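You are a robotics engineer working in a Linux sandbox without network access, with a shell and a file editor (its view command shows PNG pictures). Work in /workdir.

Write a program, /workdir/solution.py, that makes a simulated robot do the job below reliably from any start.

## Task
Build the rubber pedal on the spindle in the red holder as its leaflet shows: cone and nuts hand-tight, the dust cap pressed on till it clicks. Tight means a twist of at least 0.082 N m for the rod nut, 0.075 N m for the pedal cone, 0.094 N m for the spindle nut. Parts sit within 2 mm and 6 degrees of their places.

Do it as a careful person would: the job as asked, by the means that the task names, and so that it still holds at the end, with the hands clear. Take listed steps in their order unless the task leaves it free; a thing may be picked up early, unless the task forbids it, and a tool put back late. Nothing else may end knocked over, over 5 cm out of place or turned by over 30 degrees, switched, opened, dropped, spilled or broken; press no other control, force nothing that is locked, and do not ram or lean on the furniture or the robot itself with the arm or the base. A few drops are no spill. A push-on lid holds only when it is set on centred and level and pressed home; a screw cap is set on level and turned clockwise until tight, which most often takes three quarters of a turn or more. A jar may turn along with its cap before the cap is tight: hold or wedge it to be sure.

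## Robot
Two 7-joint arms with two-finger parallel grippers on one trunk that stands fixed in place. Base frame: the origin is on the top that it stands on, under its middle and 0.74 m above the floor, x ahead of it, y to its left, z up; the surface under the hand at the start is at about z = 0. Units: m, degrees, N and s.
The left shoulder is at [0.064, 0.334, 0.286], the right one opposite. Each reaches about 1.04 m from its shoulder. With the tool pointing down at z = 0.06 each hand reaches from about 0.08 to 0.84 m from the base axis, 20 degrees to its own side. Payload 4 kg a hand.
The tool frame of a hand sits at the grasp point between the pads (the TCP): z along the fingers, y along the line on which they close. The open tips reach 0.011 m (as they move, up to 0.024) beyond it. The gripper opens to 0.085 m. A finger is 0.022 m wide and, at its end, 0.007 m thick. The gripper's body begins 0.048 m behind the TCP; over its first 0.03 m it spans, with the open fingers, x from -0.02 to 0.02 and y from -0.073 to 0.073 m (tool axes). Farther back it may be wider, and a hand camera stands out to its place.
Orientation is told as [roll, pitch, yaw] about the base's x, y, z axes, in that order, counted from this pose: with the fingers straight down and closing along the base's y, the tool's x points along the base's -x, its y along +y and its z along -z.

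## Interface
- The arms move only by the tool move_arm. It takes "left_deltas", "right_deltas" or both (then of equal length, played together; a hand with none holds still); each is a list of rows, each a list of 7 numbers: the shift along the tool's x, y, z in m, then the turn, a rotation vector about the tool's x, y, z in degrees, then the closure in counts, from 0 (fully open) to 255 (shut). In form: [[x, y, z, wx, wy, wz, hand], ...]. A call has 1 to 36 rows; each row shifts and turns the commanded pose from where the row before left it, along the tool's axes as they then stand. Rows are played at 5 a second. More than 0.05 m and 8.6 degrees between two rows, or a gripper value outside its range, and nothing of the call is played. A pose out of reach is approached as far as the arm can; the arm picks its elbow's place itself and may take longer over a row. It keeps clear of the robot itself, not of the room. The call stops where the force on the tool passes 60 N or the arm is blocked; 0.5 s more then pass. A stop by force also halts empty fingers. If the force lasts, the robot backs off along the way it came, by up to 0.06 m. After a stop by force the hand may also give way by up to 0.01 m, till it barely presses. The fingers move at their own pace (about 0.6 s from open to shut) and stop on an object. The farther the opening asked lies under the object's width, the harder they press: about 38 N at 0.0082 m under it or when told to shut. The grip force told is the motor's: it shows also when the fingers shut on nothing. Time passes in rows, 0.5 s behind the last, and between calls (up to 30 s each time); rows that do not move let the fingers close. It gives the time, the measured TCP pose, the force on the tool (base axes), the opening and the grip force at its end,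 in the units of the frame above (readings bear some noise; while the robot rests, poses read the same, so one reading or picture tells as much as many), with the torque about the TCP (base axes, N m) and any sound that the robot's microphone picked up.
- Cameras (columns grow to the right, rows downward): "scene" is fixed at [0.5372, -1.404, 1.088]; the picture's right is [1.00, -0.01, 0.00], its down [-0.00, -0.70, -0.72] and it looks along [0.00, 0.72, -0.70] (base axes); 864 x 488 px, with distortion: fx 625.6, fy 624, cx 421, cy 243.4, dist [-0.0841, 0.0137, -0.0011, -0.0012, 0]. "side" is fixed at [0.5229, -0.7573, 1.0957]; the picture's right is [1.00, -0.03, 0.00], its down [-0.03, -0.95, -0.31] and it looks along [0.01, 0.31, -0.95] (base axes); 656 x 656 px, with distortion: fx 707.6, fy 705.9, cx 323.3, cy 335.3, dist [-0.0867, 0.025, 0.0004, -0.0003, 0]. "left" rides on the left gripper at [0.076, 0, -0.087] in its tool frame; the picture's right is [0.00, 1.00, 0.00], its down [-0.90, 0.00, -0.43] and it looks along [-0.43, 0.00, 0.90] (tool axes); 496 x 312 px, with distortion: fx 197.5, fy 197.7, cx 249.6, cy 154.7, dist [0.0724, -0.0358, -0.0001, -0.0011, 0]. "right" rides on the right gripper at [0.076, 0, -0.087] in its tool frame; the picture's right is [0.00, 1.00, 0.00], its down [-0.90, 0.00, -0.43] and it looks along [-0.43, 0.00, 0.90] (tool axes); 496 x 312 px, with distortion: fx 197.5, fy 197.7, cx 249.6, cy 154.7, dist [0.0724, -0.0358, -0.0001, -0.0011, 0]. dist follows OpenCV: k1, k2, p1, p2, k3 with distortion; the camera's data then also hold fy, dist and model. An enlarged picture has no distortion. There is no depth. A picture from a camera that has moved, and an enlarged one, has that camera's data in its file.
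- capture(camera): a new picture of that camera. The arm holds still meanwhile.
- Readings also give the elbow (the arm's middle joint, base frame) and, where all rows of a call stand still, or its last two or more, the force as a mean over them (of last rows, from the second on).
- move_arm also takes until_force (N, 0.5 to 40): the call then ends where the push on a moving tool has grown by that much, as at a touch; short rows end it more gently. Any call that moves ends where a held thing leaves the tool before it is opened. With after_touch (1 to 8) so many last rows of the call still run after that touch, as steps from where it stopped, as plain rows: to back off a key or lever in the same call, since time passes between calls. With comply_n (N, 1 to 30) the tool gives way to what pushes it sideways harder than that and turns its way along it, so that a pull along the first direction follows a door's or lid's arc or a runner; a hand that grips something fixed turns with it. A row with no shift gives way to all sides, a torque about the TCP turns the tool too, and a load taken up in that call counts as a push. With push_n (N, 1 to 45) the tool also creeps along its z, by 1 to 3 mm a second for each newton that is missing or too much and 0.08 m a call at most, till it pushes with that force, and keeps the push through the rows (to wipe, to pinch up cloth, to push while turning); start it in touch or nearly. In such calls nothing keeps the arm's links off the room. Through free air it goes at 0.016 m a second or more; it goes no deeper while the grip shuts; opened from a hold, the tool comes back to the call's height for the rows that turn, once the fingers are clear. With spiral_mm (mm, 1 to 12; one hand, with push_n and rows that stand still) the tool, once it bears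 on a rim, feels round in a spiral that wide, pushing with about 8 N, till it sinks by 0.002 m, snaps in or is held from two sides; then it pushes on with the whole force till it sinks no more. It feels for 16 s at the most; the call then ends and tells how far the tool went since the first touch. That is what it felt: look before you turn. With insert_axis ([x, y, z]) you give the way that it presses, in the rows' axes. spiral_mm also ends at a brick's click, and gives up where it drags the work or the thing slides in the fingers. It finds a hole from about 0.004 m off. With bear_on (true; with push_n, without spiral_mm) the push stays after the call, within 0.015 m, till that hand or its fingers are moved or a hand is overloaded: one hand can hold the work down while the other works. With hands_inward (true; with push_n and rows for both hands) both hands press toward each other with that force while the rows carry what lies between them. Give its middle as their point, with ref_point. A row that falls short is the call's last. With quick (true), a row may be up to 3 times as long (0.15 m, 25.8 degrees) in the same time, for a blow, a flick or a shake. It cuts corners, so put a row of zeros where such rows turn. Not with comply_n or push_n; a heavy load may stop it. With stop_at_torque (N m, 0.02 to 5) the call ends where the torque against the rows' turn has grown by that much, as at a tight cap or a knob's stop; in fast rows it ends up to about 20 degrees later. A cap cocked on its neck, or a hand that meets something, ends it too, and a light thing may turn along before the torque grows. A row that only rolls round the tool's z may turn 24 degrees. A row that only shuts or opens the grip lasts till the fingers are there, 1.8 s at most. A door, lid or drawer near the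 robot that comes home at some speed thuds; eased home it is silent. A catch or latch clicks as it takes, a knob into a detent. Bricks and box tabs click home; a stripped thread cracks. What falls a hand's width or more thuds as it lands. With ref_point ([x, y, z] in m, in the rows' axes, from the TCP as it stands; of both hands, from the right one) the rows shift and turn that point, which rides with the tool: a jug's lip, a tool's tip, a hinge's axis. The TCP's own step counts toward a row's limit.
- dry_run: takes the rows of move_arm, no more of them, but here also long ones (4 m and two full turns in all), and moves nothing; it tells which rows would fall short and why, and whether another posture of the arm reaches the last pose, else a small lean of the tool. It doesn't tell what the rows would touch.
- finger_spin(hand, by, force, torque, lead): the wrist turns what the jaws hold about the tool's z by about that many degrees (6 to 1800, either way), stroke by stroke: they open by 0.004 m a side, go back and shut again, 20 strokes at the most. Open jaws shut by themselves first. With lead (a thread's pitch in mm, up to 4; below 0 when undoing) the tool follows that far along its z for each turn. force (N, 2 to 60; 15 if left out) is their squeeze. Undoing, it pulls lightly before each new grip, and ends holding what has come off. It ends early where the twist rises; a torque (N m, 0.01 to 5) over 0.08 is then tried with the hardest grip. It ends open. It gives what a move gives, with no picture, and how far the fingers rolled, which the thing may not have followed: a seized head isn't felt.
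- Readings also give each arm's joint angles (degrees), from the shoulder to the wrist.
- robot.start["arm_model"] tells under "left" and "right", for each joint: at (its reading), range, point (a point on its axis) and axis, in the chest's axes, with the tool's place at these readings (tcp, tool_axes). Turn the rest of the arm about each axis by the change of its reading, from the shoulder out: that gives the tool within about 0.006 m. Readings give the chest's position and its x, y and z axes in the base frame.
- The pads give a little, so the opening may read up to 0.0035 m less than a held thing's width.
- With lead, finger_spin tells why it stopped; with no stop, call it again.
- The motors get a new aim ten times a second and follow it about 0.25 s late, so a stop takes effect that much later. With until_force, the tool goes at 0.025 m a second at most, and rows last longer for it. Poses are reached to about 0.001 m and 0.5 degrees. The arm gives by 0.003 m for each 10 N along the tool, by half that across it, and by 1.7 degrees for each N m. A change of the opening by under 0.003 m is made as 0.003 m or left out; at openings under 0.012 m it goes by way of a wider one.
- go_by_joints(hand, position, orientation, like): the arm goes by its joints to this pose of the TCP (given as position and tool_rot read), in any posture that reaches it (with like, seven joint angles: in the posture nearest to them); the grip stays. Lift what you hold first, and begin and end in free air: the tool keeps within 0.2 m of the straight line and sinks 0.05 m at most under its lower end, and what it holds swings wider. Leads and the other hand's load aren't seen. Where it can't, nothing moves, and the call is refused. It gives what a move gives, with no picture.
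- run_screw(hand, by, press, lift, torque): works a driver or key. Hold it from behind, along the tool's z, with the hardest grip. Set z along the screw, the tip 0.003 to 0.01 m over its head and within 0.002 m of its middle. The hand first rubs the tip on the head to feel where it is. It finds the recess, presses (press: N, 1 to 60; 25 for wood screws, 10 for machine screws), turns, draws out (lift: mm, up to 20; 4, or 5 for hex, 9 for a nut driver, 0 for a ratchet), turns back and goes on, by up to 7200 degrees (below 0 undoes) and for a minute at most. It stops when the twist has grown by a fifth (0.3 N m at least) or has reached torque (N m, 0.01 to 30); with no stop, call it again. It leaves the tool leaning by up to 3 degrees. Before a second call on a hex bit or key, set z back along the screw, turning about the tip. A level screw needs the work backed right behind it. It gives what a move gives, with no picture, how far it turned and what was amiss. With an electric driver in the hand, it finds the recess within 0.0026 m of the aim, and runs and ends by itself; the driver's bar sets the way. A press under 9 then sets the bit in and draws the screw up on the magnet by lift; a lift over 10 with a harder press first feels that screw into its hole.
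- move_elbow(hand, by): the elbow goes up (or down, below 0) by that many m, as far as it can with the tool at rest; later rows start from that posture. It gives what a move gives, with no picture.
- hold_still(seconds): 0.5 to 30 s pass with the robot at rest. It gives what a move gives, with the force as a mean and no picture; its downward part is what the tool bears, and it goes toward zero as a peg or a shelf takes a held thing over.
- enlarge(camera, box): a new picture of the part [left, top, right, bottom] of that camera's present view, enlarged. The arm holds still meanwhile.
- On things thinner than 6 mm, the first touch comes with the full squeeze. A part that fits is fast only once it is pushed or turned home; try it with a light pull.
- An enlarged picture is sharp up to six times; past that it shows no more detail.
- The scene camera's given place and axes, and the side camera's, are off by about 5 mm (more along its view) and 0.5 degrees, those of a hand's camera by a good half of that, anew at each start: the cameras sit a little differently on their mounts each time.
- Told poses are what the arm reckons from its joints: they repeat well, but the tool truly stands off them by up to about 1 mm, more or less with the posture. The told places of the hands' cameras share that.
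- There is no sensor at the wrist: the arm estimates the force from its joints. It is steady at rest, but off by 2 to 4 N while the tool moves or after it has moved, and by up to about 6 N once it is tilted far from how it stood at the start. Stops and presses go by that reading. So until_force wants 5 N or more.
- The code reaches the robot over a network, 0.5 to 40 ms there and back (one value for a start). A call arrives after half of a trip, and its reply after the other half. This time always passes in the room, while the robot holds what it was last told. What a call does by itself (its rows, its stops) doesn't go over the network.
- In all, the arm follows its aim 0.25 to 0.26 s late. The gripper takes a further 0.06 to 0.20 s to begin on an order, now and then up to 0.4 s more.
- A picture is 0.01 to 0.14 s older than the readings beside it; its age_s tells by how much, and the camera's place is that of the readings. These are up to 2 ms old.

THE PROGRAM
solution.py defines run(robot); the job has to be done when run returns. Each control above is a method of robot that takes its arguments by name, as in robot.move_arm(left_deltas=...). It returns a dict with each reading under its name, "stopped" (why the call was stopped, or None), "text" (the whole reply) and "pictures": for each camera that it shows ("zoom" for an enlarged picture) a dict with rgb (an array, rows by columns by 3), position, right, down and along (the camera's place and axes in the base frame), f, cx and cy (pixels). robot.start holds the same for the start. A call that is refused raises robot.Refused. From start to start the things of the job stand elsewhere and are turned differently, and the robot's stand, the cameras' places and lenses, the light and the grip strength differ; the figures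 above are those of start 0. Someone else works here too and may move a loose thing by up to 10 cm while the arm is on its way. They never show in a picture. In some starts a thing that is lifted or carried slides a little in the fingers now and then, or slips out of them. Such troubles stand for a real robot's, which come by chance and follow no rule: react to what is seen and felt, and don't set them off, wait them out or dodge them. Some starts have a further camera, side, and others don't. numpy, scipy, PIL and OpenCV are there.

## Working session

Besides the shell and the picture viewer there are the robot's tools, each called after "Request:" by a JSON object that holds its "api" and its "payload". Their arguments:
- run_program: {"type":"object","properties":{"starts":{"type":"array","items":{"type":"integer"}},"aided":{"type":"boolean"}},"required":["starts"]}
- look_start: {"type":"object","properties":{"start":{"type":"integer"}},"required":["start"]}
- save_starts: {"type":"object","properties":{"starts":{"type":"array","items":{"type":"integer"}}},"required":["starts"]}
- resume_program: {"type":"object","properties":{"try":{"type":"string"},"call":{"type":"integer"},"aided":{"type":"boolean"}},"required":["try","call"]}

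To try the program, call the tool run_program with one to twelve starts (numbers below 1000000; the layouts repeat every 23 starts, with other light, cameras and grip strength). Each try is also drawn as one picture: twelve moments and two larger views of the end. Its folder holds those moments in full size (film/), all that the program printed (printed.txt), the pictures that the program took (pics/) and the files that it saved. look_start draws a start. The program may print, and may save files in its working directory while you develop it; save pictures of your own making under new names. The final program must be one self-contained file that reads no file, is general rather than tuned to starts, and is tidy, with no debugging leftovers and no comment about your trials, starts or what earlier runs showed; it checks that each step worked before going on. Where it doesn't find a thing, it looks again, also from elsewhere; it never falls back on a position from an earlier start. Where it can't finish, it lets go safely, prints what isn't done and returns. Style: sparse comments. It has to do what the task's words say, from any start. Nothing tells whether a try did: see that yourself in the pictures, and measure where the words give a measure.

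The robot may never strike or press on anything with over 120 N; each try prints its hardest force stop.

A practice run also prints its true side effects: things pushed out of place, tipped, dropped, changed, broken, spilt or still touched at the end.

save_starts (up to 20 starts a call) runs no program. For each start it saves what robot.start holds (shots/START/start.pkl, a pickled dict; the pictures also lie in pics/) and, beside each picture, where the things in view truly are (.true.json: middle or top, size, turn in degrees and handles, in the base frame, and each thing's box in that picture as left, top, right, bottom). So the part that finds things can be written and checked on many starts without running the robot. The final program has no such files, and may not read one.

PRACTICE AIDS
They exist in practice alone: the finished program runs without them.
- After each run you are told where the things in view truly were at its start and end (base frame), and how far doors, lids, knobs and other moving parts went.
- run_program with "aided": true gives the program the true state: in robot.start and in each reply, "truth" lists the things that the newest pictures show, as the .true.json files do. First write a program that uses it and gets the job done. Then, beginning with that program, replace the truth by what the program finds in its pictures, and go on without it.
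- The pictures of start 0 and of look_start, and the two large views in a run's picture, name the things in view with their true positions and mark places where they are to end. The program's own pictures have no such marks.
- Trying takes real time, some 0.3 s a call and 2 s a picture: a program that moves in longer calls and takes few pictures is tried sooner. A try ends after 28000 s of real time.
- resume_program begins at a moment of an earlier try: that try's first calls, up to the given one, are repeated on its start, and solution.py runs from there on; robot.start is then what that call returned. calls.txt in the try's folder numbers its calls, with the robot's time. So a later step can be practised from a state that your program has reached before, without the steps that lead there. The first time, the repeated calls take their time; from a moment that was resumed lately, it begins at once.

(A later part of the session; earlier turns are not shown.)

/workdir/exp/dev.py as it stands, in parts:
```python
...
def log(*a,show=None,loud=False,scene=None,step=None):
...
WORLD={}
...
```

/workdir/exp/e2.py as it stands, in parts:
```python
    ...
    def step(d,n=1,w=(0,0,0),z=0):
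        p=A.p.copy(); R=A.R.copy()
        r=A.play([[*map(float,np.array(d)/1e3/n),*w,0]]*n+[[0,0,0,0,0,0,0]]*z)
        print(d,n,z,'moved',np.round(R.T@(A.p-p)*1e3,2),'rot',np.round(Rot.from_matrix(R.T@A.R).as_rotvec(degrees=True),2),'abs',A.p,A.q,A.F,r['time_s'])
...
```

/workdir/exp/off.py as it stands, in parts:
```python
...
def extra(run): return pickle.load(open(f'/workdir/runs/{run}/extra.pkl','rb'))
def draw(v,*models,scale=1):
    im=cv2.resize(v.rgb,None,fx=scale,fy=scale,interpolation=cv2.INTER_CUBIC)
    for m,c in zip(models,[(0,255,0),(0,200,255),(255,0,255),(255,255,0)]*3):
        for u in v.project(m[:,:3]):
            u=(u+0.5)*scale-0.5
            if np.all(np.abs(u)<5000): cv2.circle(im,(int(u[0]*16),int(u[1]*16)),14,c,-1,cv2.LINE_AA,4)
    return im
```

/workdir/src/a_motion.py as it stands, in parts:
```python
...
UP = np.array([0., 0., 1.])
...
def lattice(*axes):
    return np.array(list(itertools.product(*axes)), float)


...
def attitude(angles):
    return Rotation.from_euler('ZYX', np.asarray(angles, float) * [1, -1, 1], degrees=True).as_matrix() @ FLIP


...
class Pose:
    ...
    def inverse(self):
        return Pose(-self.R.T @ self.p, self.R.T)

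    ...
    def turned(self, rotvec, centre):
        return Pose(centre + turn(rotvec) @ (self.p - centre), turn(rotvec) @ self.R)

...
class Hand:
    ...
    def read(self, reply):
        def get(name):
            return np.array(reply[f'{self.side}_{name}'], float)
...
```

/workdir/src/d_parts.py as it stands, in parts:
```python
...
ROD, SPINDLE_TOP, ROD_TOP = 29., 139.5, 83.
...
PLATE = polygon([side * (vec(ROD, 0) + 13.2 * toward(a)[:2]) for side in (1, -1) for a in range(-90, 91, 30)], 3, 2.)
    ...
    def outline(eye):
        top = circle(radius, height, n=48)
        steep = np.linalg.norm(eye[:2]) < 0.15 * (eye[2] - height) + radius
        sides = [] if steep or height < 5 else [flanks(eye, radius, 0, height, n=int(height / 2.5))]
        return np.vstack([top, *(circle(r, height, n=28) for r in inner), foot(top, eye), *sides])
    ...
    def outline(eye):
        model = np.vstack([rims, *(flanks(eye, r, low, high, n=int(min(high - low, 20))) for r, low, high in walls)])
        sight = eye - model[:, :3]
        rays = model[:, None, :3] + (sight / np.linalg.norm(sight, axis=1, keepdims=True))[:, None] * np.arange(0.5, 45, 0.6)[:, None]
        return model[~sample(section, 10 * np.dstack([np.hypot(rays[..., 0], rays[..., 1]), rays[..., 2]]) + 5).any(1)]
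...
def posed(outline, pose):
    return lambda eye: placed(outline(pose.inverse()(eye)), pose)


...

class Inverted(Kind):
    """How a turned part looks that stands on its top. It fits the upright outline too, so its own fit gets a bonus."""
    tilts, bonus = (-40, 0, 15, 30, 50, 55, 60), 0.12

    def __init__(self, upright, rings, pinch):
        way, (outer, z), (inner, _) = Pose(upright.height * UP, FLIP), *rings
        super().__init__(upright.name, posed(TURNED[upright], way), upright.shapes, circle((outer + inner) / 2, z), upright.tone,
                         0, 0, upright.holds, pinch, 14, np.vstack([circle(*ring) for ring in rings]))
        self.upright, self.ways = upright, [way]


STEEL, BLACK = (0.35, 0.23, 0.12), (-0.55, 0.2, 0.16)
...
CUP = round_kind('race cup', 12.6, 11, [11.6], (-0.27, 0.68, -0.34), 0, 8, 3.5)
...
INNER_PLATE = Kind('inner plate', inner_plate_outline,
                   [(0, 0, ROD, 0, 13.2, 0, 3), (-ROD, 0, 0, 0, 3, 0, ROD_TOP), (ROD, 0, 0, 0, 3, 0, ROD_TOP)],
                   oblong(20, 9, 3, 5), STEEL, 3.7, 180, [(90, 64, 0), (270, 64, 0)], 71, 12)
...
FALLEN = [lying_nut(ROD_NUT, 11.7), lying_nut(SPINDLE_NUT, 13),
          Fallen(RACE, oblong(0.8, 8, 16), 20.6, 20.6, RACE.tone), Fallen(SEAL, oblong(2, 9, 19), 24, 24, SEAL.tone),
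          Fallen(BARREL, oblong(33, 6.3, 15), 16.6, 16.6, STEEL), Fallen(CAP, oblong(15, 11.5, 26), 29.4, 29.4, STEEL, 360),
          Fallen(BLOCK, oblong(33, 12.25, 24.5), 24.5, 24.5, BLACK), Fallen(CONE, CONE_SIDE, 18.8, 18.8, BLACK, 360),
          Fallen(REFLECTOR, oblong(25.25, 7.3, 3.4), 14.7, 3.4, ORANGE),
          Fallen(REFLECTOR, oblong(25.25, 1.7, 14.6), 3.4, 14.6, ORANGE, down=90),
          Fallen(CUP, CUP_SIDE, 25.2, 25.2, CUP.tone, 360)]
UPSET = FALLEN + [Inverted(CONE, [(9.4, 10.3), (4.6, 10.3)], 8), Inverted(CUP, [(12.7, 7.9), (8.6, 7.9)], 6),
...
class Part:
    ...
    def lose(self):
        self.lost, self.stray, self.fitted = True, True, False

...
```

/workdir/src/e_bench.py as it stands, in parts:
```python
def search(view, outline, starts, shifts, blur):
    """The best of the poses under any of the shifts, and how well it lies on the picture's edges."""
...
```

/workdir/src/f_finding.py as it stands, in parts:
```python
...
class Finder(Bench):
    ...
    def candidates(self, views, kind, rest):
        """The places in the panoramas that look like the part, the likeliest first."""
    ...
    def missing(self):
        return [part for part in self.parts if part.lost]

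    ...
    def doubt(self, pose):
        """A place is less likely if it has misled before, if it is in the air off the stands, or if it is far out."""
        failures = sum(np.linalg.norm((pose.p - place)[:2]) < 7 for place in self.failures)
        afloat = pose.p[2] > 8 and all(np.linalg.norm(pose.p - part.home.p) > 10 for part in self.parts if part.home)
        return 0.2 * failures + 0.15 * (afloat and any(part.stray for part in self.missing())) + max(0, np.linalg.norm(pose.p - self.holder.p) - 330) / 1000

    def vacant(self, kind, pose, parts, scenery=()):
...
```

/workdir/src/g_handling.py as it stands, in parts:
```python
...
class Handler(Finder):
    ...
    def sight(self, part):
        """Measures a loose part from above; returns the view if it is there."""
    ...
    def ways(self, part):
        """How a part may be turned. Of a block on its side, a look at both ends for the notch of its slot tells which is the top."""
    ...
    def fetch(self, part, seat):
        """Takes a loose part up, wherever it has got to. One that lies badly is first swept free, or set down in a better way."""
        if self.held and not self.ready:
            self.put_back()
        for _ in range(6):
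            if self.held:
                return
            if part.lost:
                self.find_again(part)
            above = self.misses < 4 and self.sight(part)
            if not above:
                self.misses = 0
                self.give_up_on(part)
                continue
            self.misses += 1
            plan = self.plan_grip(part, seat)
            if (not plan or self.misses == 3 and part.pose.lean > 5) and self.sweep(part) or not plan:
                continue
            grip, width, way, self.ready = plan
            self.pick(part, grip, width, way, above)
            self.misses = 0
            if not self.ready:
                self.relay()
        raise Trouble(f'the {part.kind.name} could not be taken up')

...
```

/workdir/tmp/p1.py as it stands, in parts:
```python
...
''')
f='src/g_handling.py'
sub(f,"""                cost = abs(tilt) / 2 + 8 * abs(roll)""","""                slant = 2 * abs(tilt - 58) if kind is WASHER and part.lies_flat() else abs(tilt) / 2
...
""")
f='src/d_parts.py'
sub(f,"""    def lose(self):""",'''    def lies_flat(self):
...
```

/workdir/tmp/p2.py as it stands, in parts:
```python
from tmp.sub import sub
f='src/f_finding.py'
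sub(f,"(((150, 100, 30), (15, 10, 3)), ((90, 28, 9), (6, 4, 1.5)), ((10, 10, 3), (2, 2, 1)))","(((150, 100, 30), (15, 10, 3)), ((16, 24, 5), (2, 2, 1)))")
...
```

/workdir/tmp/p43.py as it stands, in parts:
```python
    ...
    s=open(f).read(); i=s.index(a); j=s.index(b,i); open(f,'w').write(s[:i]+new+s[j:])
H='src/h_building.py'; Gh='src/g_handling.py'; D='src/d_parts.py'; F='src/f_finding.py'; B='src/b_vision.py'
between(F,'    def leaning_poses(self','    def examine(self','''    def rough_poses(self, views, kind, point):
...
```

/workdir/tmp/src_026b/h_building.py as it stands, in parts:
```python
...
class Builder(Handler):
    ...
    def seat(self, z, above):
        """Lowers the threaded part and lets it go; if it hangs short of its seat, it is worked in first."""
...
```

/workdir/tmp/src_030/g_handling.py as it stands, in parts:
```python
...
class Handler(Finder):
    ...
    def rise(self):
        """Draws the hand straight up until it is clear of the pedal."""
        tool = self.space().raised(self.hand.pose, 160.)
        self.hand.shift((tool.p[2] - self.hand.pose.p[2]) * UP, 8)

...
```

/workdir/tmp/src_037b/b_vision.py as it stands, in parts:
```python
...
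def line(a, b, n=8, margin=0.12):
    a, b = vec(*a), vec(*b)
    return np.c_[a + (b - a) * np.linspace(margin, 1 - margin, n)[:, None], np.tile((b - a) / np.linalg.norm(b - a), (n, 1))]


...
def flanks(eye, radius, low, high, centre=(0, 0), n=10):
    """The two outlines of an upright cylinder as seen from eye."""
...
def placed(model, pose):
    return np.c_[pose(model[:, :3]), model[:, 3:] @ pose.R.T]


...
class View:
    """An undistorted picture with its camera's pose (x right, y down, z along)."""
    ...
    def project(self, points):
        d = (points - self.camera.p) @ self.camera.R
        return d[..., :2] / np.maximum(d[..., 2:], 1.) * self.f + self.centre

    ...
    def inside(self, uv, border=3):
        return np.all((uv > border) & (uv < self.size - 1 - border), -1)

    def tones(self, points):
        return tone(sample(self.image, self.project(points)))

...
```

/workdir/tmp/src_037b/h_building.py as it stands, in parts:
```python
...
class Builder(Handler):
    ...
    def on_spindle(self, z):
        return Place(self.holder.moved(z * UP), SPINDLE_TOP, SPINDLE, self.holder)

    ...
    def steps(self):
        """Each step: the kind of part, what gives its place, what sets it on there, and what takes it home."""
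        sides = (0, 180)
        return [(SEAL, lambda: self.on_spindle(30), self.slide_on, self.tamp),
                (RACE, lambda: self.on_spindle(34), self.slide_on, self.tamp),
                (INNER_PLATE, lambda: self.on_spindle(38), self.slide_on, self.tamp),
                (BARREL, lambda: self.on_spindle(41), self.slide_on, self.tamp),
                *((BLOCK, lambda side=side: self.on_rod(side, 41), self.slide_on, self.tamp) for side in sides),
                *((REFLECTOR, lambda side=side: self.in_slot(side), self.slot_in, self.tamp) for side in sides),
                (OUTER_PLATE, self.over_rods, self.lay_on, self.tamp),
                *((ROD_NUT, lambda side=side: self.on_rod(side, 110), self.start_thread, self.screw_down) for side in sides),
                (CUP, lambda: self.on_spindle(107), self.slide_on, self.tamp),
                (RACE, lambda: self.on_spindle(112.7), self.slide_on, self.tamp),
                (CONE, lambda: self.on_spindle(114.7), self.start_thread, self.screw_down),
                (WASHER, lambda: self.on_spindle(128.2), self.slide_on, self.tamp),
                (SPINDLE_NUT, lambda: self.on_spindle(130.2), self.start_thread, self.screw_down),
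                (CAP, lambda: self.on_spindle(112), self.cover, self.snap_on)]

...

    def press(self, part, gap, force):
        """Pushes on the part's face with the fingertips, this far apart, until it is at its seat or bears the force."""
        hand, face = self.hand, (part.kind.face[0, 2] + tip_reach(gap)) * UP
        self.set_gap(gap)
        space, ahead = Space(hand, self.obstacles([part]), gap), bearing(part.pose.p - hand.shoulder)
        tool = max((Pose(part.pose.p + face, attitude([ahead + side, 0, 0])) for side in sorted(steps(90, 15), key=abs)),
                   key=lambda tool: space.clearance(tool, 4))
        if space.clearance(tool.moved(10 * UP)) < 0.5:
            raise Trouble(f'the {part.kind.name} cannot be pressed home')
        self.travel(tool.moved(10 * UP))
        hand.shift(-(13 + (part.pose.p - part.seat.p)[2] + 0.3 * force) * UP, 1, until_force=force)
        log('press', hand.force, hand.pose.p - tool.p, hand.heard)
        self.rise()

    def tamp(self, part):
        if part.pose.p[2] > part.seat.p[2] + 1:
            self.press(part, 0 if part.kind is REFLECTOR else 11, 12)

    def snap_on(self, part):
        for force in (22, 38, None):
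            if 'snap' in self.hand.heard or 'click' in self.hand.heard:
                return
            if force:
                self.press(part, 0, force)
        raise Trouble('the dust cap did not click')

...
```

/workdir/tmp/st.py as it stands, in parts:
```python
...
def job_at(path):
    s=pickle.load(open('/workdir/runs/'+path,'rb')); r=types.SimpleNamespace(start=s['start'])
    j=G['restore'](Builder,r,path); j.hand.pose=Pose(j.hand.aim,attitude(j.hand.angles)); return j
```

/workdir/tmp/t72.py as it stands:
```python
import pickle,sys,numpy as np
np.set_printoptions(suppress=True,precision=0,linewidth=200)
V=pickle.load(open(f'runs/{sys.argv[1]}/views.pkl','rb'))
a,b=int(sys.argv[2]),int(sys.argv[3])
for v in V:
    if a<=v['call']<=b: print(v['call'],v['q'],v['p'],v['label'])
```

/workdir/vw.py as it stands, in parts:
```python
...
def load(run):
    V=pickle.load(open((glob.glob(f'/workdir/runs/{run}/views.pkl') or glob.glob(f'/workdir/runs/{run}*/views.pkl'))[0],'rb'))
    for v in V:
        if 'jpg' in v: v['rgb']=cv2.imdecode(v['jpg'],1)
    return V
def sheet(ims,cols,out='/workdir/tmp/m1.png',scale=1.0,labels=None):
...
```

```bash
cd /workdir; awk -F'[][]' '$2>=180 && $2<=590' runs/038_start52/log.txt | sed -E 's/np.float64//g; s/; the commanded.*//' | cut -c1-190 | head -30; python3 tmp/t72.py 038_start52 480 755 | tail -12; sed -n '560,590p' runs/038_start52/calls.txt | tr '\n' ';'; echo; awk -F'[][]' '$2>=505 && $2<=530' runs/038_start58/log.txt | cut -c1-170
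```

```text
[180] at [-0.01 -0.1  -0.54]
[181] gap 16.80 [-0.2 -0.1  1.6]
[182] held [-0.12 -0.13  0.  ] [ 0.12  0.05 -0.  ] 0.69 16.80 | true [ 0.53 -0.36 -0.35] tilt 0 dyaw 0.3 #54
[184] held [-0.06 -0.02  0.1 ] [ 0.06  0.04 -0.  ] 0.84 16.80 | true [ 0.36 -0.36 -0.46] tilt 0 dyaw 0.3 #55
[184] seat [-4.86 -0.28 -0.38] 0
[187] target [-0.21  0.17 -0.06] 0.00 0.93 #56
[188] STOPPED move_arm stopped in row 8 (right hand): the held thing left the tool
[188] TROUBLE 3 a move was stopped: stopped in row 8 (right hand): the held thing left the tool
[189]   WORLD pedal barrel [ 471. -515.    9.] holder [ -42.4 -221.2    9.5] yaw 35.00 tilt 89
[190] HEARD thud, thud, thud
[264] arrivals [((0.3), array([-18.,  -9.,  11.])), ((0.3), array([15., -6.,  3.])), ((0.2), array([18., 15., 19.])), ((0.19), array([36., 12., 11.])), ((0.19), array([-18.,  18.,  11.])), (
[271] examine barrel Fallen [-50.05  -3.41  -3.21] 0.00 0.34 {'Fallen': (0.34)} 3 #67
[281] examine barrel Fallen [49.31  1.87  0.09] 0.00 0.00 {'Fallen': (0.0)} 2 #73
[285] examine barrel Fallen [-10.94  27.69  -3.26] 0.00 0.00 {'Fallen': (0.0)} 2 #75
[285] found barrel Fallen 16.60 [459.54 -60.85  -0.53] 134.57 0.40
[364] arrivals [((0.27), array([33., 12.,  3.])), ((0.25), array([-21., -12.,  19.])), ((0.24), array([15., -9.,  3.])), ((0.16), array([-285.,  -87.,   11.])), ((0.13), array([-24.,   9.,  
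[368] examine barrel Fallen [-49.53  -3.4   -2.41] 0.00 0.39 {'Fallen': (0.39)} 2 #90
[380] examine barrel Fallen [-286.22  -66.2     4.98] 0.00 0.10 {'Fallen': (0.1)} 3 #95
[380] found barrel Fallen 16.60 [524.08  11.88  -0.53] 130.84 0.44
[387] examine barrel Fallen [-375.41  191.14    0.85] 0.00 0.18 {'Fallen': (0.18)} 3 #98
[460] arrivals [((0.35), array([15., -6.,  3.])), ((0.31), array([-15.,  -9.,  11.])), ((0.17), array([-6., 15., 19.])), ((0.16), array([18., 15., 19.])), ((0.15), array([ 477., -156.,   19.
[470] examine barrel Fallen [-49.43  -7.2   -1.73] 0.00 0.01 {'Fallen': (0.01)} 3 #113
[480] examine barrel Fallen [ 470.74 -186.93   10.72] 0.00 0.10 {'Fallen': (0.1)} 3 #118
[480] found barrel Fallen 16.60 [ 663.75 -148.09   -0.53] 42.29 0.45
[545] arrivals [((0.37), array([-18., -12.,  11.])), ((0.34), array([15., -9.,  3.])), ((0.29), array([33., 12.,  3.])), ((0.2), array([-9., 18.,  3.])), ((0.12), array([-156.,  129.,   19.]
[552] examine barrel Fallen [-49.09 -11.39  -2.66] 0.00 0.03 {'Fallen': (0.03)} 3 #130
[560] found barrel Fallen 16.60 [ 307.43 -203.58   -0.53] -43.22 0.41
[570] TROUBLE 3 a pose is out of reach
[571]   WORLD pedal barrel [ 718. -891. -731.] holder [ 398.2 -311.9 -730.5] yaw -147.00 tilt 90
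[578] TROUBLE 3 a pose is out of reach
538 [-13.  15. -64. 100.  32.  62. -61.] [ 439. -113.  314.] 3 barrel
545 [   7.   21.  -51.   87.   26.   82. -106.] [396. -85. 323.] 3 barrel
548 [ -9.  32.  -4. 112.   5.  22.  -4.] [ 546. -376.   93.] 3 barrel examine
550 [ 14.  36.  22. 102. -18.  45. -79.] [ 520. -326.   90.] 3 barrel
552 [-16.  42.  -1.  87.   1.  51.  10.] [ 568. -468.   89.] 3 barrel
554 [ -2.  40.   7.  90.  -6.  51. -26.] [ 569. -384.  101.] 3 barrel
556 [  9.  37.  22. 103. -20.  43. -73.] [ 515. -372.   81.] 3 barrel
558 [-14.  43.  -0.  88.   0.  49.   8.] [ 568. -456.   81.] 3 barrel
560 [-4. 42. -1. 86.  1. 53. -0.] [ 589. -364.  101.] 3 barrel
562 [-14.  16. -30. 136.  15.  31.  60.] [ 305. -278.  113.] 3 barrel
564 [  57.   17.    6.  137.   -4.   25. -140.] [ 217. -121.   94.] 3 barrel
566 [  31.   22.   17.  129.  -13.   30. -126.] [ 354. -231.   94.] 3 barrel
560 653.0 s enlarge;561 666.8 s move_arm;562 666.8 s enlarge;563 673.7 s move_arm;564 673.7 s enlarge;565 676.7 s move_arm;566 676.7 s enlarge;567 679.8 s move_arm;568 685.1 s move_arm;569 685.9 s move_arm;570 686.6 s move_arm;571 686.6 s enlarge;572 687.6 s hold_still;573 688.3 s move_arm;574 689.2 s move_arm;575 690.0 s move_arm;576 690.7 s move_arm;577 691.4 s move_arm;578 692.1 s move_arm;579 692.1 s enlarge;580 693.1 s hold_still;581 693.9 s move_arm;582 694.8 s move_arm;583 695.5 s move_arm;584 696.2 s move_arm;585 696.9 s move_arm;586 697.6 s move_arm;587 697.6 s enlarge;588 698.7 s hold_still;589 699.4 s move_arm;590 700.3 s move_arm;
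[505] at [-0.03  0.6   0.23]
[506] gap 26.00 [ 0.  -0.1  0.9]
[507] held [ 0.26 -0.    0.  ] [-0.13 -0.03  0.  ] 0.72 26.00 | true [-0.66 -0.64 -0.43] tilt 1 dyaw 0.0 #133
[509] held [ 0.05 -0.02 -0.03] [-0.18 -0.09 -0.  ] 0.70 26.00 | true [-0.79 -0.6   0.31] tilt 1 dyaw 0.0 #134
[509] seat [-10.06   0.32   0.01] 0
[511] target [-0.02 -0.01 -0.01] 0.00 0.80 #135
[513] held [ 0.04  0.03 -0.04] [-0.17 -0.05 -0.  ] 0.77 26.00 | true [-0.28  0.01 -0.03] tilt 1 dyaw -0.0 #136
[515] held [ 0.03 -0.   -0.04] [-0.13 -0.01  0.  ] 0.78 26.00 | true [-0.78 -0.53  0.36] tilt 1 dyaw -0.0 #137
[515] settled [ 0.26 -0.25 38.1 ]
[516] sink 133.50 -> [  0.94  -0.27 133.4 ] [-0.6 -0.4  0.2] None
[517] sink 111.00 -> [  1.14   0.03 111.  ] [-0.6 -0.3 -0.4] None
[518] STOPPED move_arm stopped in row 6 (right hand): the force on the tool changed by as much as was asked; the commanded pose now lies on the row's line, as far along a
[518] sink 105.00 -> [  1.24   0.23 110.1 ] [-0.9  0.3  0.8] stopped in row 6 (right hand): the force on the tool changed by as much as was asked; the commanded pose now 
[520] STOPPED move_arm stopped in row 5 (right hand): the force on the tool changed by as much as was asked; the commanded pose now lies on the row's line, as far along a
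[520] sink 105.00 -> [  1.24   0.13 109.9 ] [-0.8 -0.1  0.4] stopped in row 5 (right hand): the force on the tool changed by as much as was asked; the commanded pose now 
[527] inspect race cup [-1.18 -1.44  1.91] 0.00 0.54 #138
[527] inspect2 #139
[527] likeness 0.58
[528]   WORLD race cup [ 657. -319.  114.] holder [  0.1  -0.7 114.2] yaw -171.00 tilt 9
[528] SAVED 12 call 528
[528] === STEP 12 ball race
[530] sight ball race [ 494.9  -383.66   18.77] 135.39 0.55 0.51 #140
[530] grip ball race Kind 33.11 [-4.61  0.    0.  ] 20.60 ready True slant 0.00
```

```bash
cd /workdir; cat > tmp/t77.py <<'E'
import re,glob,collections,numpy as np
Z=collections.defaultdict(list); C=collections.Counter(); N=collections.Counter()
for f in sorted(glob.glob('runs/03[0-8]_*/log.txt')):
    L=open(f).read().splitlines(); step=None; sinks=[]
    for l in L:
        m=re.search(r'=== STEP (\d+) (.*)',l)
        if m: step=(int(m[1]),m[2]); sinks=[]; N[step]+=1
        m=re.search(r'\] sink ([\d.]+) -> \[ *(\S+) +(\S+) +(\S+?) *\]',l)
        if m: sinks.append((float(m[1]),float(m[4])))
        m=re.search(r'\] inspect ([a-z ]+) \[ *(\S+) +(\S+) +(\S+?) *\] \S+ (\S+)',l)
        if m and step and float(m[5])>0.42:
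            Z[step].append(float(m[4]))
            if sinks and sinks[-1][1]>sinks[-1][0]+3.3 and step[0] not in (9,10,13,15,16): print(f[5:-8],step,sinks[-2:],m[2],m[3],m[4],m[5])
            sinks=[]
for k in sorted(Z): print(k,N[k],np.percentile(Z[k],[0,5,50,95,100]).round(1))
E
python3 tmp/t77.py
```

```text
030_start13 (4, 'tread block') [(45.0, 46.29), (39.0, 42.49)] -1.19 0.04 -0.69 0.61
030_start17 (11, 'race cup') [(105.0, 109.99), (105.0, 109.59)] -0.04 -0.47 -0.43 0.67
030_start17 (14, 'brass washer') [(133.5, 134.0), (126.2, 129.6)] 0.25 0.28 -0.68 0.68
030_start18 (11, 'race cup') [(105.0, 110.17), (105.0, 110.17)] -0.24 0.85 1.26 0.58
030_start5 (11, 'race cup') [(105.0, 108.97), (105.0, 108.87)] 0.74 -1.65 0.39 0.43
032_start14 (3, 'barrel') [(39.0, 42.89), (39.0, 42.76)] 0.35 0.52 0.66 0.63
033_start1 (3, 'barrel') [(45.0, 44.88), (39.0, 42.41)] 0.56 -0. -0.4 0.76
033_start1 (8, 'outer plate') [(105.0, 108.78), (105.0, 108.62)] 0.7 0.4 0.01 0.93
033_start12 (2, 'inner plate') [(42.0, 43.41), (36.0, 39.62)] 0.41 -0.77 -0.64 0.85
033_start13 (11, 'race cup') [(111.0, 110.76), (105.0, 108.78)] -0.96 1.27 0.35 0.58
033_start2 (0, 'dust seal') [(28.0, 33.31), (28.0, 33.21)] 0.33 -0.41 -0.01 0.67
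033_start3 (6, 'reflector') [(71.0, 91.35), (71.0, 90.97)] 0.77 -0.88 -1.87 0.89
033_start7 (0, 'dust seal') [(28.0, 35.6), (28.0, 31.6)] -0.01 -0.23 -0.11 0.68
033_start7 (2, 'inner plate') [(36.0, 110.92), (36.0, 39.32)] -0.26 0.68 -0.56 0.75
033_start7 (3, 'barrel') [(39.0, 43.7), (39.0, 43.6)] -0.19 -0.27 0.54 0.61
035_start23 (11, 'race cup') [(105.0, 110.67), (105.0, 108.66)] -0.41 0.4 -0.34 0.63
035_start34 (14, 'brass washer') [(133.5, 133.82), (126.2, 129.82)] 0.34 -0.21 -0.22 0.55
035_start38 (4, 'tread block') [(39.0, 102.97), (39.0, 101.28)] 1.46 -0.31 -1.32 0.58
035_start40 (11, 'race cup') [(105.0, 110.23), (105.0, 109.04)] -0.61 -1.29 1.81 0.48
035_start47 (3, 'barrel') [(45.0, 45.89), (39.0, 42.59)] -0.35 0.58 1.05 0.57
035_start48 (2, 'inner plate') [(36.0, 39.91), (36.0, 39.81)] -0.33 0.64 -0.94 0.82
035_start49 (3, 'barrel') [(39.0, 44.99), (39.0, 44.93)] -0.41 -0.75 -0.02 0.72
036_start23 (2, 'inner plate') [(36.0, 111.3), (36.0, 39.6)] -0.44 0.16 -0.45 0.78
036_start40 (11, 'cone') [(115.5, 118.99), (115.5, 119.01)] 0.24 0.11 1.5 0.73
037_start0 (2, 'inner plate') [(42.0, 40.07), (36.0, 39.57)] 0.72 0.21 -0.78 0.68
037_start0 (14, 'brass washer') [(133.5, 134.05), (126.2, 129.65)] -0.09 -0.32 0.07 0.56
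037_start1 (11, 'race cup') [(105.0, 109.26), (105.0, 109.05)] 0.59 -1.46 1.45 0.56
037_start2 (2, 'inner plate') [(36.0, 111.19), (36.0, 39.59)] -0.28 0.59 -0.45 0.76
037_start3 (11, 'race cup') [(105.0, 109.93), (105.0, 110.03)] -1.41 0.29 1.61 0.66
037_start3 (14, 'brass washer') [(133.5, 132.73), (126.2, 129.93)] 0.41 0.26 -0.44 0.77
038_start53 (8, 'outer plate') [(115.0, 114.67), (105.0, 108.34)] -0.64 0.74 0.17 0.94
038_start55 (0, 'dust seal') [(60.0, 66.38), (60.0, 66.38)] 0.4 -0.21 -0.38 0.81
038_start58 (11, 'race cup') [(105.0, 110.1), (105.0, 109.9)] -1.18 -1.44 1.91 0.54
038_start61 (5, 'tread block') [(45.0, 45.52), (39.0, 42.52)] -0.3 -0.28 0.14 0.63
(0, 'dust seal') 60 [-1.6 -1.3 -0.5  0.3  0.7]
(1, 'ball race') 60 [-2.4 -1.6 -0.6  0.4  0.8]
(2, 'inner plate') 58 [-1.1 -1.1 -0.7 -0.3 -0.2]
(3, 'barrel') 56 [-1.4 -0.8  0.1  0.9  1. ]
(4, 'tread block') 54 [-1.8 -1.3  0.2  1.1  1.7]
(5, 'tread block') 51 [-1.2 -0.9  0.2  1.   1.7]
(6, 'outer plate') 4 [0.  0.1 0.2 0.5 0.6]
(6, 'reflector') 44 [-2.  -1.2 -0.1  0.9  2.9]
(7, 'reflector') 43 [-1.2 -0.5 -0.   0.7  2. ]
(7, 'rod nut') 4 [-1.3 -1.   4.2  5.4  5.6]
(8, 'outer plate') 43 [-0.7 -0.3  0.2  0.9  1.1]
(8, 'rod nut') 4 [-0.8 -0.7  4.3  5.4  5.6]
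(9, 'race cup') 4 [-0.2  0.1  2.   2.2  2.2]
(9, 'rod nut') 38 [-3.8 -1.2 -0.   1.3  2.9]
(10, 'ball race') 4 [-1.  -0.8  0.5  1.9  2.1]
(10, 'rod nut') 34 [-1.7 -1.3 -0.4  1.1  6.2]
(11, 'cone') 4 [-0.9 -0.9  0.2  1.7  1.8]
(11, 'race cup') 30 [-1.  -0.5  0.2  2.   2.9]
(12, 'ball race') 29 [-1.4 -1.3 -0.4  1.8  2.1]
(12, 'brass washer') 4 [-0.9 -0.9 -0.7 -0.4 -0.4]
(13, 'cone') 27 [-1.5 -1.2 -0.2  0.7  1.3]
(13, 'spindle nut') 2 [-1.1 -0.9  3.6  4.3  4.5]
(14, 'brass washer') 26 [-1.8 -1.5 -0.6  0.1  0.4]
(15, 'spindle nut') 19 [-2.4 -1.5 -0.6  4.   5.2]
(16, 'dust cap') 19 [-0.5 -0.4  0.1  1.8  1.9]
```

```bash
cd /workdir; cat > tmp/t78.py <<'E'
import re,glob
for f in sorted(glob.glob('runs/03[0-8]_*/log.txt')):
    L=open(f).read().splitlines(); last=''
    for i,l in enumerate(L):
        m=re.search(r'\] (seat|target|settled|sink|aside|touch|gap) ',l)
        if m: last=m[1]
        if 'TROUBLE' in l and ('left the tool' in l or 'slipped' in l) and last not in ('gap','touch'):
            w=[x for x in L[i+1:i+4] if 'WORLD' in x]
            print(f[5:-8],re.search(r'TROUBLE (\S+)',l)[1],'after',last,(re.search(r'row \d+',l) or [''])[0],re.sub(r'.*WORLD ([a-z ]+) \[.*\] holder',r'\1',w[0]) if w else '', 'GAVE UP' if any('GAVE UP '+re.search(r'TROUBLE (\S+)',l)[1]+' ' in x for x in L) else '')
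E
python3 tmp/t78.py | cut -c1-140
```

```text
030_start15 9 after target row 4 rod nut [ -32.4 -120.5   10. ] yaw -141.00 tilt 2 GAVE UP
030_start18 0 after seat row 30 dust seal [39.7 89.4 14.5] yaw -147.00 tilt 86 
030_start19 5 after seat row 8  
030_start5 14 after seat row 10 brass washer [-142.6  -37.8    1.2] yaw -68.00 tilt 0 GAVE UP
032_start2 8 after target row 9 outer plate [-131.9  139.     3.4] yaw -44.00 tilt 175 GAVE UP
033_start1 4 after seat row 13 tread block [-181.1    6.6   33. ] yaw -43.00 tilt 0 
033_start2 3 after seat row 7 pedal barrel [ 142.  -217.9    8.2] yaw 159.00 tilt 90 
033_start7 4 after seat row 11 tread block [-219.1   38.8   33.4] yaw 77.00 tilt 0 
034_start28 in after aside row 4  
034_start30 in after aside row 7  
035_start48 12 after aside row 16 pedal ball race [ 11.5 -95.7   2.7] yaw -12.00 tilt 180 
035_start49 3 after target row 8 pedal barrel [ 124.  -113.1   38.8] yaw -141.00 tilt 113 
035_start49 4 after seat row 21 tread block [-137.5  -26.5   11.8] yaw 148.00 tilt 90 
038_start51 3 after seat row 17 pedal barrel [-103.9  -59.8    9.7] yaw -122.00 tilt 91 
038_start52 3 after target row 8 pedal barrel [ -42.4 -221.2    9.5] yaw 35.00 tilt 89 GAVE UP
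038_start57 14 after target row 3 brass washer [-157.4   55.8    2.6] yaw 122.00 tilt 4 
038_start57 14 after sink  brass washer [  1.1  -0.5 129.6] yaw -132.00 tilt 0 
038_start57 16 after seat row 14  GAVE UP
038_start59 14 after seat row 6 brass washer [-178.4 -133.4    1.3] yaw 24.00 tilt 0 
```

```bash
cd /workdir; for r in 030_start18 035_start40 037_start1 037_start3 030_start5 033_start13 030_start17 035_start23; do echo $r; grep -E "WORLD (race cup|pedal cone|outer plate)|STEP 1[1-4]" runs/$r/log.txt | sed -E 's/WORLD ([a-z ]+) \[[^]]*\] holder/W \1/' | cut -c1-70 | tr '\n' '|'; echo; done; cat > tmp/t79.py <<'E'
import pickle,glob,numpy as np
for f in sorted(glob.glob('runs/03[0-8]_*/extra.pkl')):
    e=pickle.load(open(f,'rb')); t=e.get('truth',{}).get('race cup')
    if not t or not e.get('holder'): continue
    p,R=e['holder']; out=[]
    for c,x,yaw,tilt in t:
        q=R.T@(1000*np.array(x)-p)
        if np.linalg.norm(q[:2])<3 and q[2]<118:
            s=f'{1000*x[2]:.0f}/{tilt}'
            if not out or out[-1][1]!=s: out.append((c,s))
    if any(not s.endswith(('/0','/1')) for c,s in out): print(f[5:-10],out)
E
python3 tmp/t79.py
```

```text
030_start18
[415]   W outer plate [ -2.2   0.  110.5] yaw -46.00 tilt 0|[527] === STEP 11 race cup|[559]   W race cup [ -1.5  -0.7 115.5] yaw -26.00 tilt 9|[559] === STEP 12 ball race|[588]   W race cup [ -0.8   0.  113.5] yaw -26.00 tilt 0|[588] === STEP 13 cone|[643]   W pedal cone [ -0.8   0.  122.5] yaw 82.00 tilt 0|[643] === STEP 14 brass washer|
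035_start40
[383]   W outer plate [ -0.5   0.8 110. ] yaw -45.00 tilt 0|[504] === STEP 11 race cup|[518]   W race cup [-10.6 -71.3   6. ] yaw -137.00 tilt 0|[578]   W race cup [  0.2   0.1 115. ] yaw -138.00 tilt 9|[578] === STEP 12 ball race|[732] === STEP 13 cone|[748]   W pedal cone [ -10.1 -176.7    8. ] yaw 6.00 tilt 180|[918]   W race cup [ -0.5   0.8 113. ] yaw -137.00 tilt 0|[918]   W pedal cone [  0.2   1.5 122. ] yaw 124.00 tilt 0|[918] === STEP 14 brass washer|
037_start1
[372]   W outer plate [  0.6   0.3 108.9] yaw -44.00 tilt 0|[499] === STEP 11 race cup|[530]   W race cup [  0.6  -1.1 113.9] yaw 24.00 tilt 9|[530] === STEP 12 ball race|[558] === STEP 13 cone|[624]   W pedal cone [ -0.1  -0.4 120.9] yaw 46.00 tilt 0|[624] === STEP 14 brass washer|
037_start3
[382]   W outer plate [ -2.   -1.7 109. ] yaw -45.00 tilt 0|[509] === STEP 11 race cup|[538]   W race cup [ -1.3  -1.  114. ] yaw -99.00 tilt 10|[538] === STEP 12 ball race|[566] === STEP 13 cone|[632]   W pedal cone [ -0.6  -0.2 121. ] yaw -108.00 tilt 0|[632] === STEP 14 brass washer|
030_start5
[377]   W outer plate [  0.2  -2.2 109.2] yaw -45.00 tilt 0|[490] === STEP 11 race cup|[525]   W race cup [  0.2  -2.2 114.2] yaw -18.00 tilt 9|[525] === STEP 12 ball race|[560] === STEP 13 cone|[616]   W race cup [  0.9  -1.5 112.2] yaw -38.00 tilt 0|[616]   W pedal cone [  0.2  -0.8 121.2] yaw 149.00 tilt 0|[616] === STEP 14 brass washer|
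033_start13
[374]   W outer plate [  0.6   0.5 109.1] yaw -44.00 tilt 0|[485] === STEP 11 race cup|[501]   W race cup [229.7  62.8   5.1] yaw 54.00 tilt 0|[553]   W race cup [ -0.1  -0.2 114.1] yaw 47.00 tilt 8|[553] === STEP 12 ball race|[623] === STEP 13 cone|[639]   W pedal cone [66.3 36.6  9.1] yaw 50.00 tilt 23|
030_start17
[372]   W outer plate [ -0.4   0.5 109.8] yaw -45.00 tilt 0|[482] === STEP 11 race cup|[514]   W race cup [  1.1   0.5 112.8] yaw 95.00 tilt 0|[514] === STEP 12 ball race|[546] === STEP 13 cone|[599]   W pedal cone [  0.3   1.2 121.8] yaw -103.00 tilt 0|[599] === STEP 14 brass washer|
035_start23
[386]   W outer plate [  0.6   0.1 109.1] yaw -45.00 tilt 0|[495] === STEP 11 race cup|[527]   W race cup [  1.3  -0.6 112.1] yaw 74.00 tilt 1|[527] === STEP 12 ball race|[559] === STEP 13 cone|[575]   W pedal cone [  86.7 -138.6    9.1] yaw 101.00 tilt 90|[652]   W pedal cone [-51.1 -86.8   7.1] yaw -140.00 tilt 0|[739]   W pedal cone [  2.    0.1 121.1] yaw -125.00 tilt 0|[739] === STEP 14 brass washer|
030_start18 [(556, '114/9'), (585, '112/0')]
030_start5 [(522, '114/9'), (557, '114/10'), (598, '112/0')]
033_start13 [(550, '114/8')]
035_start40 [(575, '114/9'), (902, '112/0')]
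035_start50 [(606, '114/9'), (682, '114/10'), (1426, '112/0')]
036_start11 [(920, '114/9'), (992, '112/1')]
036_start23 [(942, '114/9'), (1016, '112/0')]
036_start38 [(809, '114/8'), (841, '114/9'), (890, '112/0')]
037_start1 [(527, '114/9'), (555, '114/10'), (596, '112/0')]
037_start2 [(530, '114/9'), (604, '112/0')]
037_start3 [(535, '114/10'), (563, '114/9'), (602, '112/1'), (752, '112/0')]
038_start58 [(525, '114/9')]
```

```bash
cd /workdir; f(){ awk -F'[][]' -v a=$2 -v b=$3 '$2>=a && $2<=b' runs/038_start$1/log.txt | grep -v -E "STOPPED|HEARD" | sed -E 's/np.float64//g; s/; the commanded.*//' | cut -c1-150 | head -$4; echo; }; f 58 546 830 9; f 55 786 1100 10; f 51 520 690 14; grep -h "\] press" runs/037_*/log.txt runs/038_*/log.txt | head -8; ls runs/038_start6[02]/snap* runs/038_start58/snap* runs/038_start55/snap* | head -30 | tr '\n' ' '
```

```text
[546]   WORLD pedal ball race [ 620. -328.   19.] holder [-19.7 -33.3  19.2] yaw -35.00 tilt 90
[555] inspect ball race [ 1.95 -0.58 -3.85] -0.00 0.28 #145
[555] inspect2 #146
[555] likeness 0.00
[559] inspect ball race [ 0.51 -0.65 -1.44] 0.00 0.29 #147
[559] inspect2 #148
[559] likeness 0.01
[563] inspect ball race [ 1.73 -1.36  2.71] -0.00 0.24 #149
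[563] inspect2 #150

[786]   WORLD rod nut [ 648. -297.  114.] holder [-22.1   8.3 114.2] yaw 82.00 tilt 0
[861] arrivals [((0.32), array([303., 141.,   3.])), ((0.28), array([ 18., -18.,   3.])), ((0.27), array([ -3., -21.,   3.])), ((0.18), array([ 0., 27
[867] examine rod nut Kind [310.73 132.51   3.96] 64.94 0.14 {'Kind': (0.14), 'Fallen': 0} 3 #196
[874] examine rod nut Kind [ 28.9  -18.34   1.18] 0.00 0.00 {'Kind': (0.0), 'Fallen': 0} 3 #199
[880] examine rod nut Kind [ -5.36 -31.4   -0.82] 0.00 0.00 {'Kind': (0.0), 'Fallen': 0} 3 #202
[888] examine rod nut Kind [52.34 26.21  5.45] 21.47 0.30 {'Kind': (0.3), 'Fallen': (0.29)} 3 #206
[894] examine rod nut Fallen [-308.31   58.58    5.11] 22.32 0.12 {'Kind': (0.09), 'Fallen': (0.12)} 3 #209
[894] found rod nut Kind 8 [ 494.69 -403.75   -0.21] 12.05 0.49
[972] found rod nut Kind 8 [ 497.38 -410.35   -0.22] 5.96 0.51
[1050] arrivals [((0.41), array([-18., -12.,  19.])), ((0.33), array([ 15., -18.,   3.])), ((0.3), array([303., 141.,   3.])), ((0.22), array([-273., 

[529] found outer plate Kind 3 [ 758.29 -221.35   -0.66] 119.30 0.70
[607] found outer plate Kind 3 [ 757.78 -221.32   -0.67] 119.28 0.51
[614] examine outer plate Kind [  2.37 139.51  -0.02] 0.00 0.95 {'Kind': (0.95)} 3 #146
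[614] sweep [-42.97 -22.5    0.  ] [-45.  15.   0.]
[619] at [ 0.02 -0.63  0.38]
[620] swept [ 0.92 -0.11  1.04] [-0.2 -0.3  0.4]
[627] examine outer plate Kind [-33.93 135.56  -0.12] 0.00 0.96 {'Kind': (0.96)} 3 #149
[627] sweep [ 42.97 -22.5    0.  ] [-45.  -0.   0.]
[632] at [-0.04  0.16 -0.17]
[633] swept [-0.61  0.11  0.57] [-0.9  1.   0.5]
[634] TROUBLE 8 the outer plate could not be taken up
[635]   WORLD outer plate [ 729. -198.    2.] holder [-34.6 135.3   2.7] yaw -70.00 tilt 180
[644] examine outer plate Kind [ -3.33 121.64  -0.24] 0.00 0.31 {'Kind': (0.31)} 3 #152
[667] found outer plate Kind 3 [ 729.73 -198.52   -0.66] 110.48 0.89

[792] press [-3.1  1.1 14.6] [ 0.47 -0.72 -1.67] snap
[745] press [-0.9 -0.1 13.5] [ 0.16  0.33 -1.57] snap
runs/038_start55/snap_0_132.png runs/038_start55/snap_0_94.png runs/038_start55/snap_10_1412.png runs/038_start55/snap_10_2040.png runs/038_start55/snap_10_785.png runs/038_start55/snap_3_252.png runs/038_start55/snap_4_351.png runs/038_start55/snap_7_527.png runs/038_start58/snap_12_1105.png runs/038_start58/snap_12_1548.png runs/038_start58/snap_12_545.png runs/038_start58/snap_12_827.png runs/038_start60/snap_2_1056.png runs/038_start60/snap_2_1236.png runs/038_start60/snap_2_1415.png runs/038_start60/snap_2_165.png runs/038_start60/snap_2_700.png runs/038_start60/snap_2_878.png runs/038_start62/snap_2_1004.png runs/038_start62/snap_2_1195.png runs/038_start62/snap_2_155.png runs/038_start62/snap_2_437.png runs/038_start62/snap_2_627.png 
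```

```bash
cd /workdir; cat > tmp/p3.py <<'E'
from tmp.sub import sub
f='src/d_parts.py'
sub(f,'''class Inverted(Kind):''','''class FallenPlate(Fallen):
    """The inner plate on its long edge, with the ends of its rods on the bench."""

    def __init__(self):
        plan = np.vstack([*(line((-36, y, 8.4), (41, y, 8.4), 20, 0) for y in (-32, -26, 26, 32)), line((-39, -40, 8.4), (-39, 40, 8.4))])
        super().__init__(INNER_PLATE, plan, 64, 16.8, STEEL, 360, 90)
        way = self.ways[0].turned([0, 7.2, 0], 8.4 * UP)
        self.ways, self.outline = [way], posed(self.sides, way)
        self.face = way(lattice((-ROD, ROD), [-3], range(10, 80, 6)))
        self.shapes = self.shapes + [(-40, 0, 4, 42, 0, 0, 26.4)]

    @staticmethod
    def sides(eye):
        edge = PLATE[PLATE[:, 1] < 3]
        return np.vstack([edge, edge * [1, 1, 0, 1, 1, 1], *(flanks(eye, 3, 3, ROD_TOP, (x, 0), 20) for x in (-ROD, ROD))])

    def pinches(self, way):
        return super().pinches(way)[:2]


class Inverted(Kind):''')
sub(f,"CUP.tone, 360)]","CUP.tone, 360), FallenPlate()]")
f='src/f_finding.py'
sub(f,'''        """A place is less likely if it has misled before, if it is in the air off the stands, or if it is far out."""
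''','''        """A place is less likely if it has misled before, if it is in the air off the stands, or if it is among other kits."""
''')
sub(f,"""        return 0.2 * failures + 0.15 * (afloat and any(part.stray for part in self.missing())) + max(0, np.linalg.norm(pose.p - self.holder.p) - 330) / 1000
""","""        stray, out = any(part.stray for part in self.missing()), abs(self.holder.inverse()(pose.p)[0])
        return 0.2 * failures + stray * (0.15 * afloat + (out > 345)) + max(0, np.linalg.norm(pose.p - self.holder.p) - 330) / 1000
""")
f='src/g_handling.py'
sub(f,"""            above = self.misses < 4 and self.sight(part)
""","""            self.misses += 1
            above = self.misses < 5 and self.sight(part)
""")
sub(f,"""            self.misses += 1
            plan =""","""            plan =""")
f='src/h_building.py'
sub(f,"(CUP, lambda: self.on_spindle(107), self.slide_on, self.tamp)","(CUP, lambda: self.on_spindle(107), self.slide_on, self.wedge_in)")
sub(f,'''    def press(self, part, gap, force):
        """Pushes on the part's face with the fingertips, this far apart, until it is at its seat or bears the force."""
''','''    def press(self, part, gap, force, heading=0):
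        """Pushes on the part's face with the fingertips, this far apart. Returns how far they stayed over its seat."""
''')
sub(f,"attitude([ahead + side, 0, 0])) for side in sorted(steps(90, 15), key=abs))","attitude([ahead + heading + side, 0, 0])) for side in sorted(steps(90, 15), key=abs))")
sub(f,"""        log('press', hand.force, hand.pose.p - tool.p, hand.heard)
        self.rise()
""","""        log('press', hand.force, hand.pose.p - tool.p, hand.heard)
        left = (hand.pose.p - face - part.seat.p)[2]
        self.rise()
        return left
""")
sub(f,'''    def snap_on(self, part):''','''    def wedge_in(self, part):
        """The cup's boss is apt to stand on the rim of the plate's hole."""
        for force, heading in ((20, 0), (35, 70), (35, -70)):
            if self.press(part, 11, force, heading) < 0.7:
                return

    def snap_on(self, part):''')
E
PYTHONPATH=. python3 tmp/p3.py; grep -E "arrivals|found|examine" runs/038_start60/log.txt | sed -E 's/np.float64//g' | awk -F'[][]' '$2>160' | cut -c1-220 | head -5;  grep -E "arrivals|found|examine" runs/038_start62/log.txt | sed -E 's/np.float64//g' | awk -F'[][]' '$2>150' | cut -c1-220 | head -5
cat > tmp/t80.py <<'E'
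from tmp.st import *
from multiprocessing import Pool
def one(a):
    run,c0=a; j=job_at(run+'/state_2.pkl'); D=load(run); L=[]; G['log']=lambda *a,**k:L.append(a)
    V=[View(d,Pose(d['cp'],d['cR'])) for d in D if d['f']==620 and c0<d['call']<c0+110][:10]
    part=next(p for p in j.parts if p.kind is INNER_PLATE); part.lose(); K=FALLEN[-1]; out=[]
    for vs in (V[:3],V):
        t=time.time(); C=j.candidates(vs,K,0)
        out.append(f'{run} {len(vs)} {time.time()-t:.0f}s '+' | '.join(f'{j.holder.inverse()(p.p).round()} {p.yaw:.0f} {m:.2f}' for p,m in C[:5]))
    p=C[0][0]; ims=[]
    for v in V:
        uv=v.project(p.p)
        if v.inside(uv,50):
            im=draw(v,placed(K.outline(p.inverse()(v.camera.p)),p)); a,b=uv.astype(int); ims.append(cv2.resize(cv2.copyMakeBorder(im,110,110,110,110,0)[b:b+220,a:a+220],None,fx=1.5,fy=1.5)); out.append(str((np.median(v.tones(p(K.face)),0)-j.green).round(2)))
    return ' '.join(out),ims[:4]
if __name__=='__main__':
    with Pool(2) as P: R=P.map(one,[('038_start60',166),('038_start62',156)],1)
    print('\n'.join(r[0] for r in R)); sheet([im for r in R for im in r[1]],4)
E
OMP_NUM_THREADS=1 ./py tmp/t80.py
```

```text
[241] arrivals [((0.25), array([-126.,    9.,   19.]))]
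[248] examine inner plate Kind [-128.49    9.97    9.16] 30.94 0.20 {'Kind': (0.2)} 3 #57
[248] found inner plate Kind 83.00 [ 512.91 -432.93   -0.56] 138.63 0.33
[254] examine inner plate Kind [ -20.56 -183.98   -3.46] 0.00 0.28 {'Kind': (0.28)} 3 #60
[327] arrivals [((0.25), array([-126.,   12.,   19.]))]
[231] arrivals [((0.39), array([-57., -12.,  19.])), ((0.27), array([-90., -60.,  11.]))]
[238] examine inner plate Kind [-48.77 -27.96   9.23] 10.21 0.30 {'Kind': (0.3)} 3 #57
[244] examine inner plate Kind [-74.37 -80.96   9.85] 0.00 0.09 {'Kind': (0.09)} 3 #60
[244] found inner plate Kind 83.00 [ 683.21 -162.32   -0.28] 134.40 0.31
[250] examine inner plate Kind [-114.95  123.64   -1.9 ] 0.00 0.11 {'Kind': (0.11)} 3 #63
038_start60 3 3s [-138.   53.    0.] 58 0.54 | [-141.   56.   -0.] 58 0.36 | [-368.   27.   -0.] -132 0.28 | [-367.   49.    0.] -133 0.27 | [  24. -188.   -0.] -47 0.21 038_start60 10 11s [-137.   50.    0.] 58 0.67 | [-138.   53.    0.] 58 0.54 | [-137.   42.   -0.] 59 0.44 | [-141.   56.   -0.] 58 0.36 | [-275.  109.   -0.] -44 0.35 [0.53 0.24 0.09] [0.61 0.24 0.1 ] [0.64 0.25 0.13] [0.41 0.22 0.09]
038_start62 3 3s [-48. -51.   0.] -76 0.54 | [-53. -46.   0.] -77 0.52 | [-51. -47.   0.] -76 0.46 | [-368.   31.    0.] -131 0.26 | [-287.  -45.   -0.] 48 0.21 038_start62 10 11s [-47. -51.   0.] -76 0.70 | [-48. -51.  -0.] -76 0.66 | [-48. -51.  -0.] -76 0.65 | [-50. -48.  -0.] -76 0.56 | [-53. -46.   0.] -77 0.55 [0.61 0.21 0.13] [0.69 0.22 0.13] [0.56 0.23 0.12] [0.6  0.23 0.12] [0.6  0.22 0.12] [0.52 0.21 0.13]
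```

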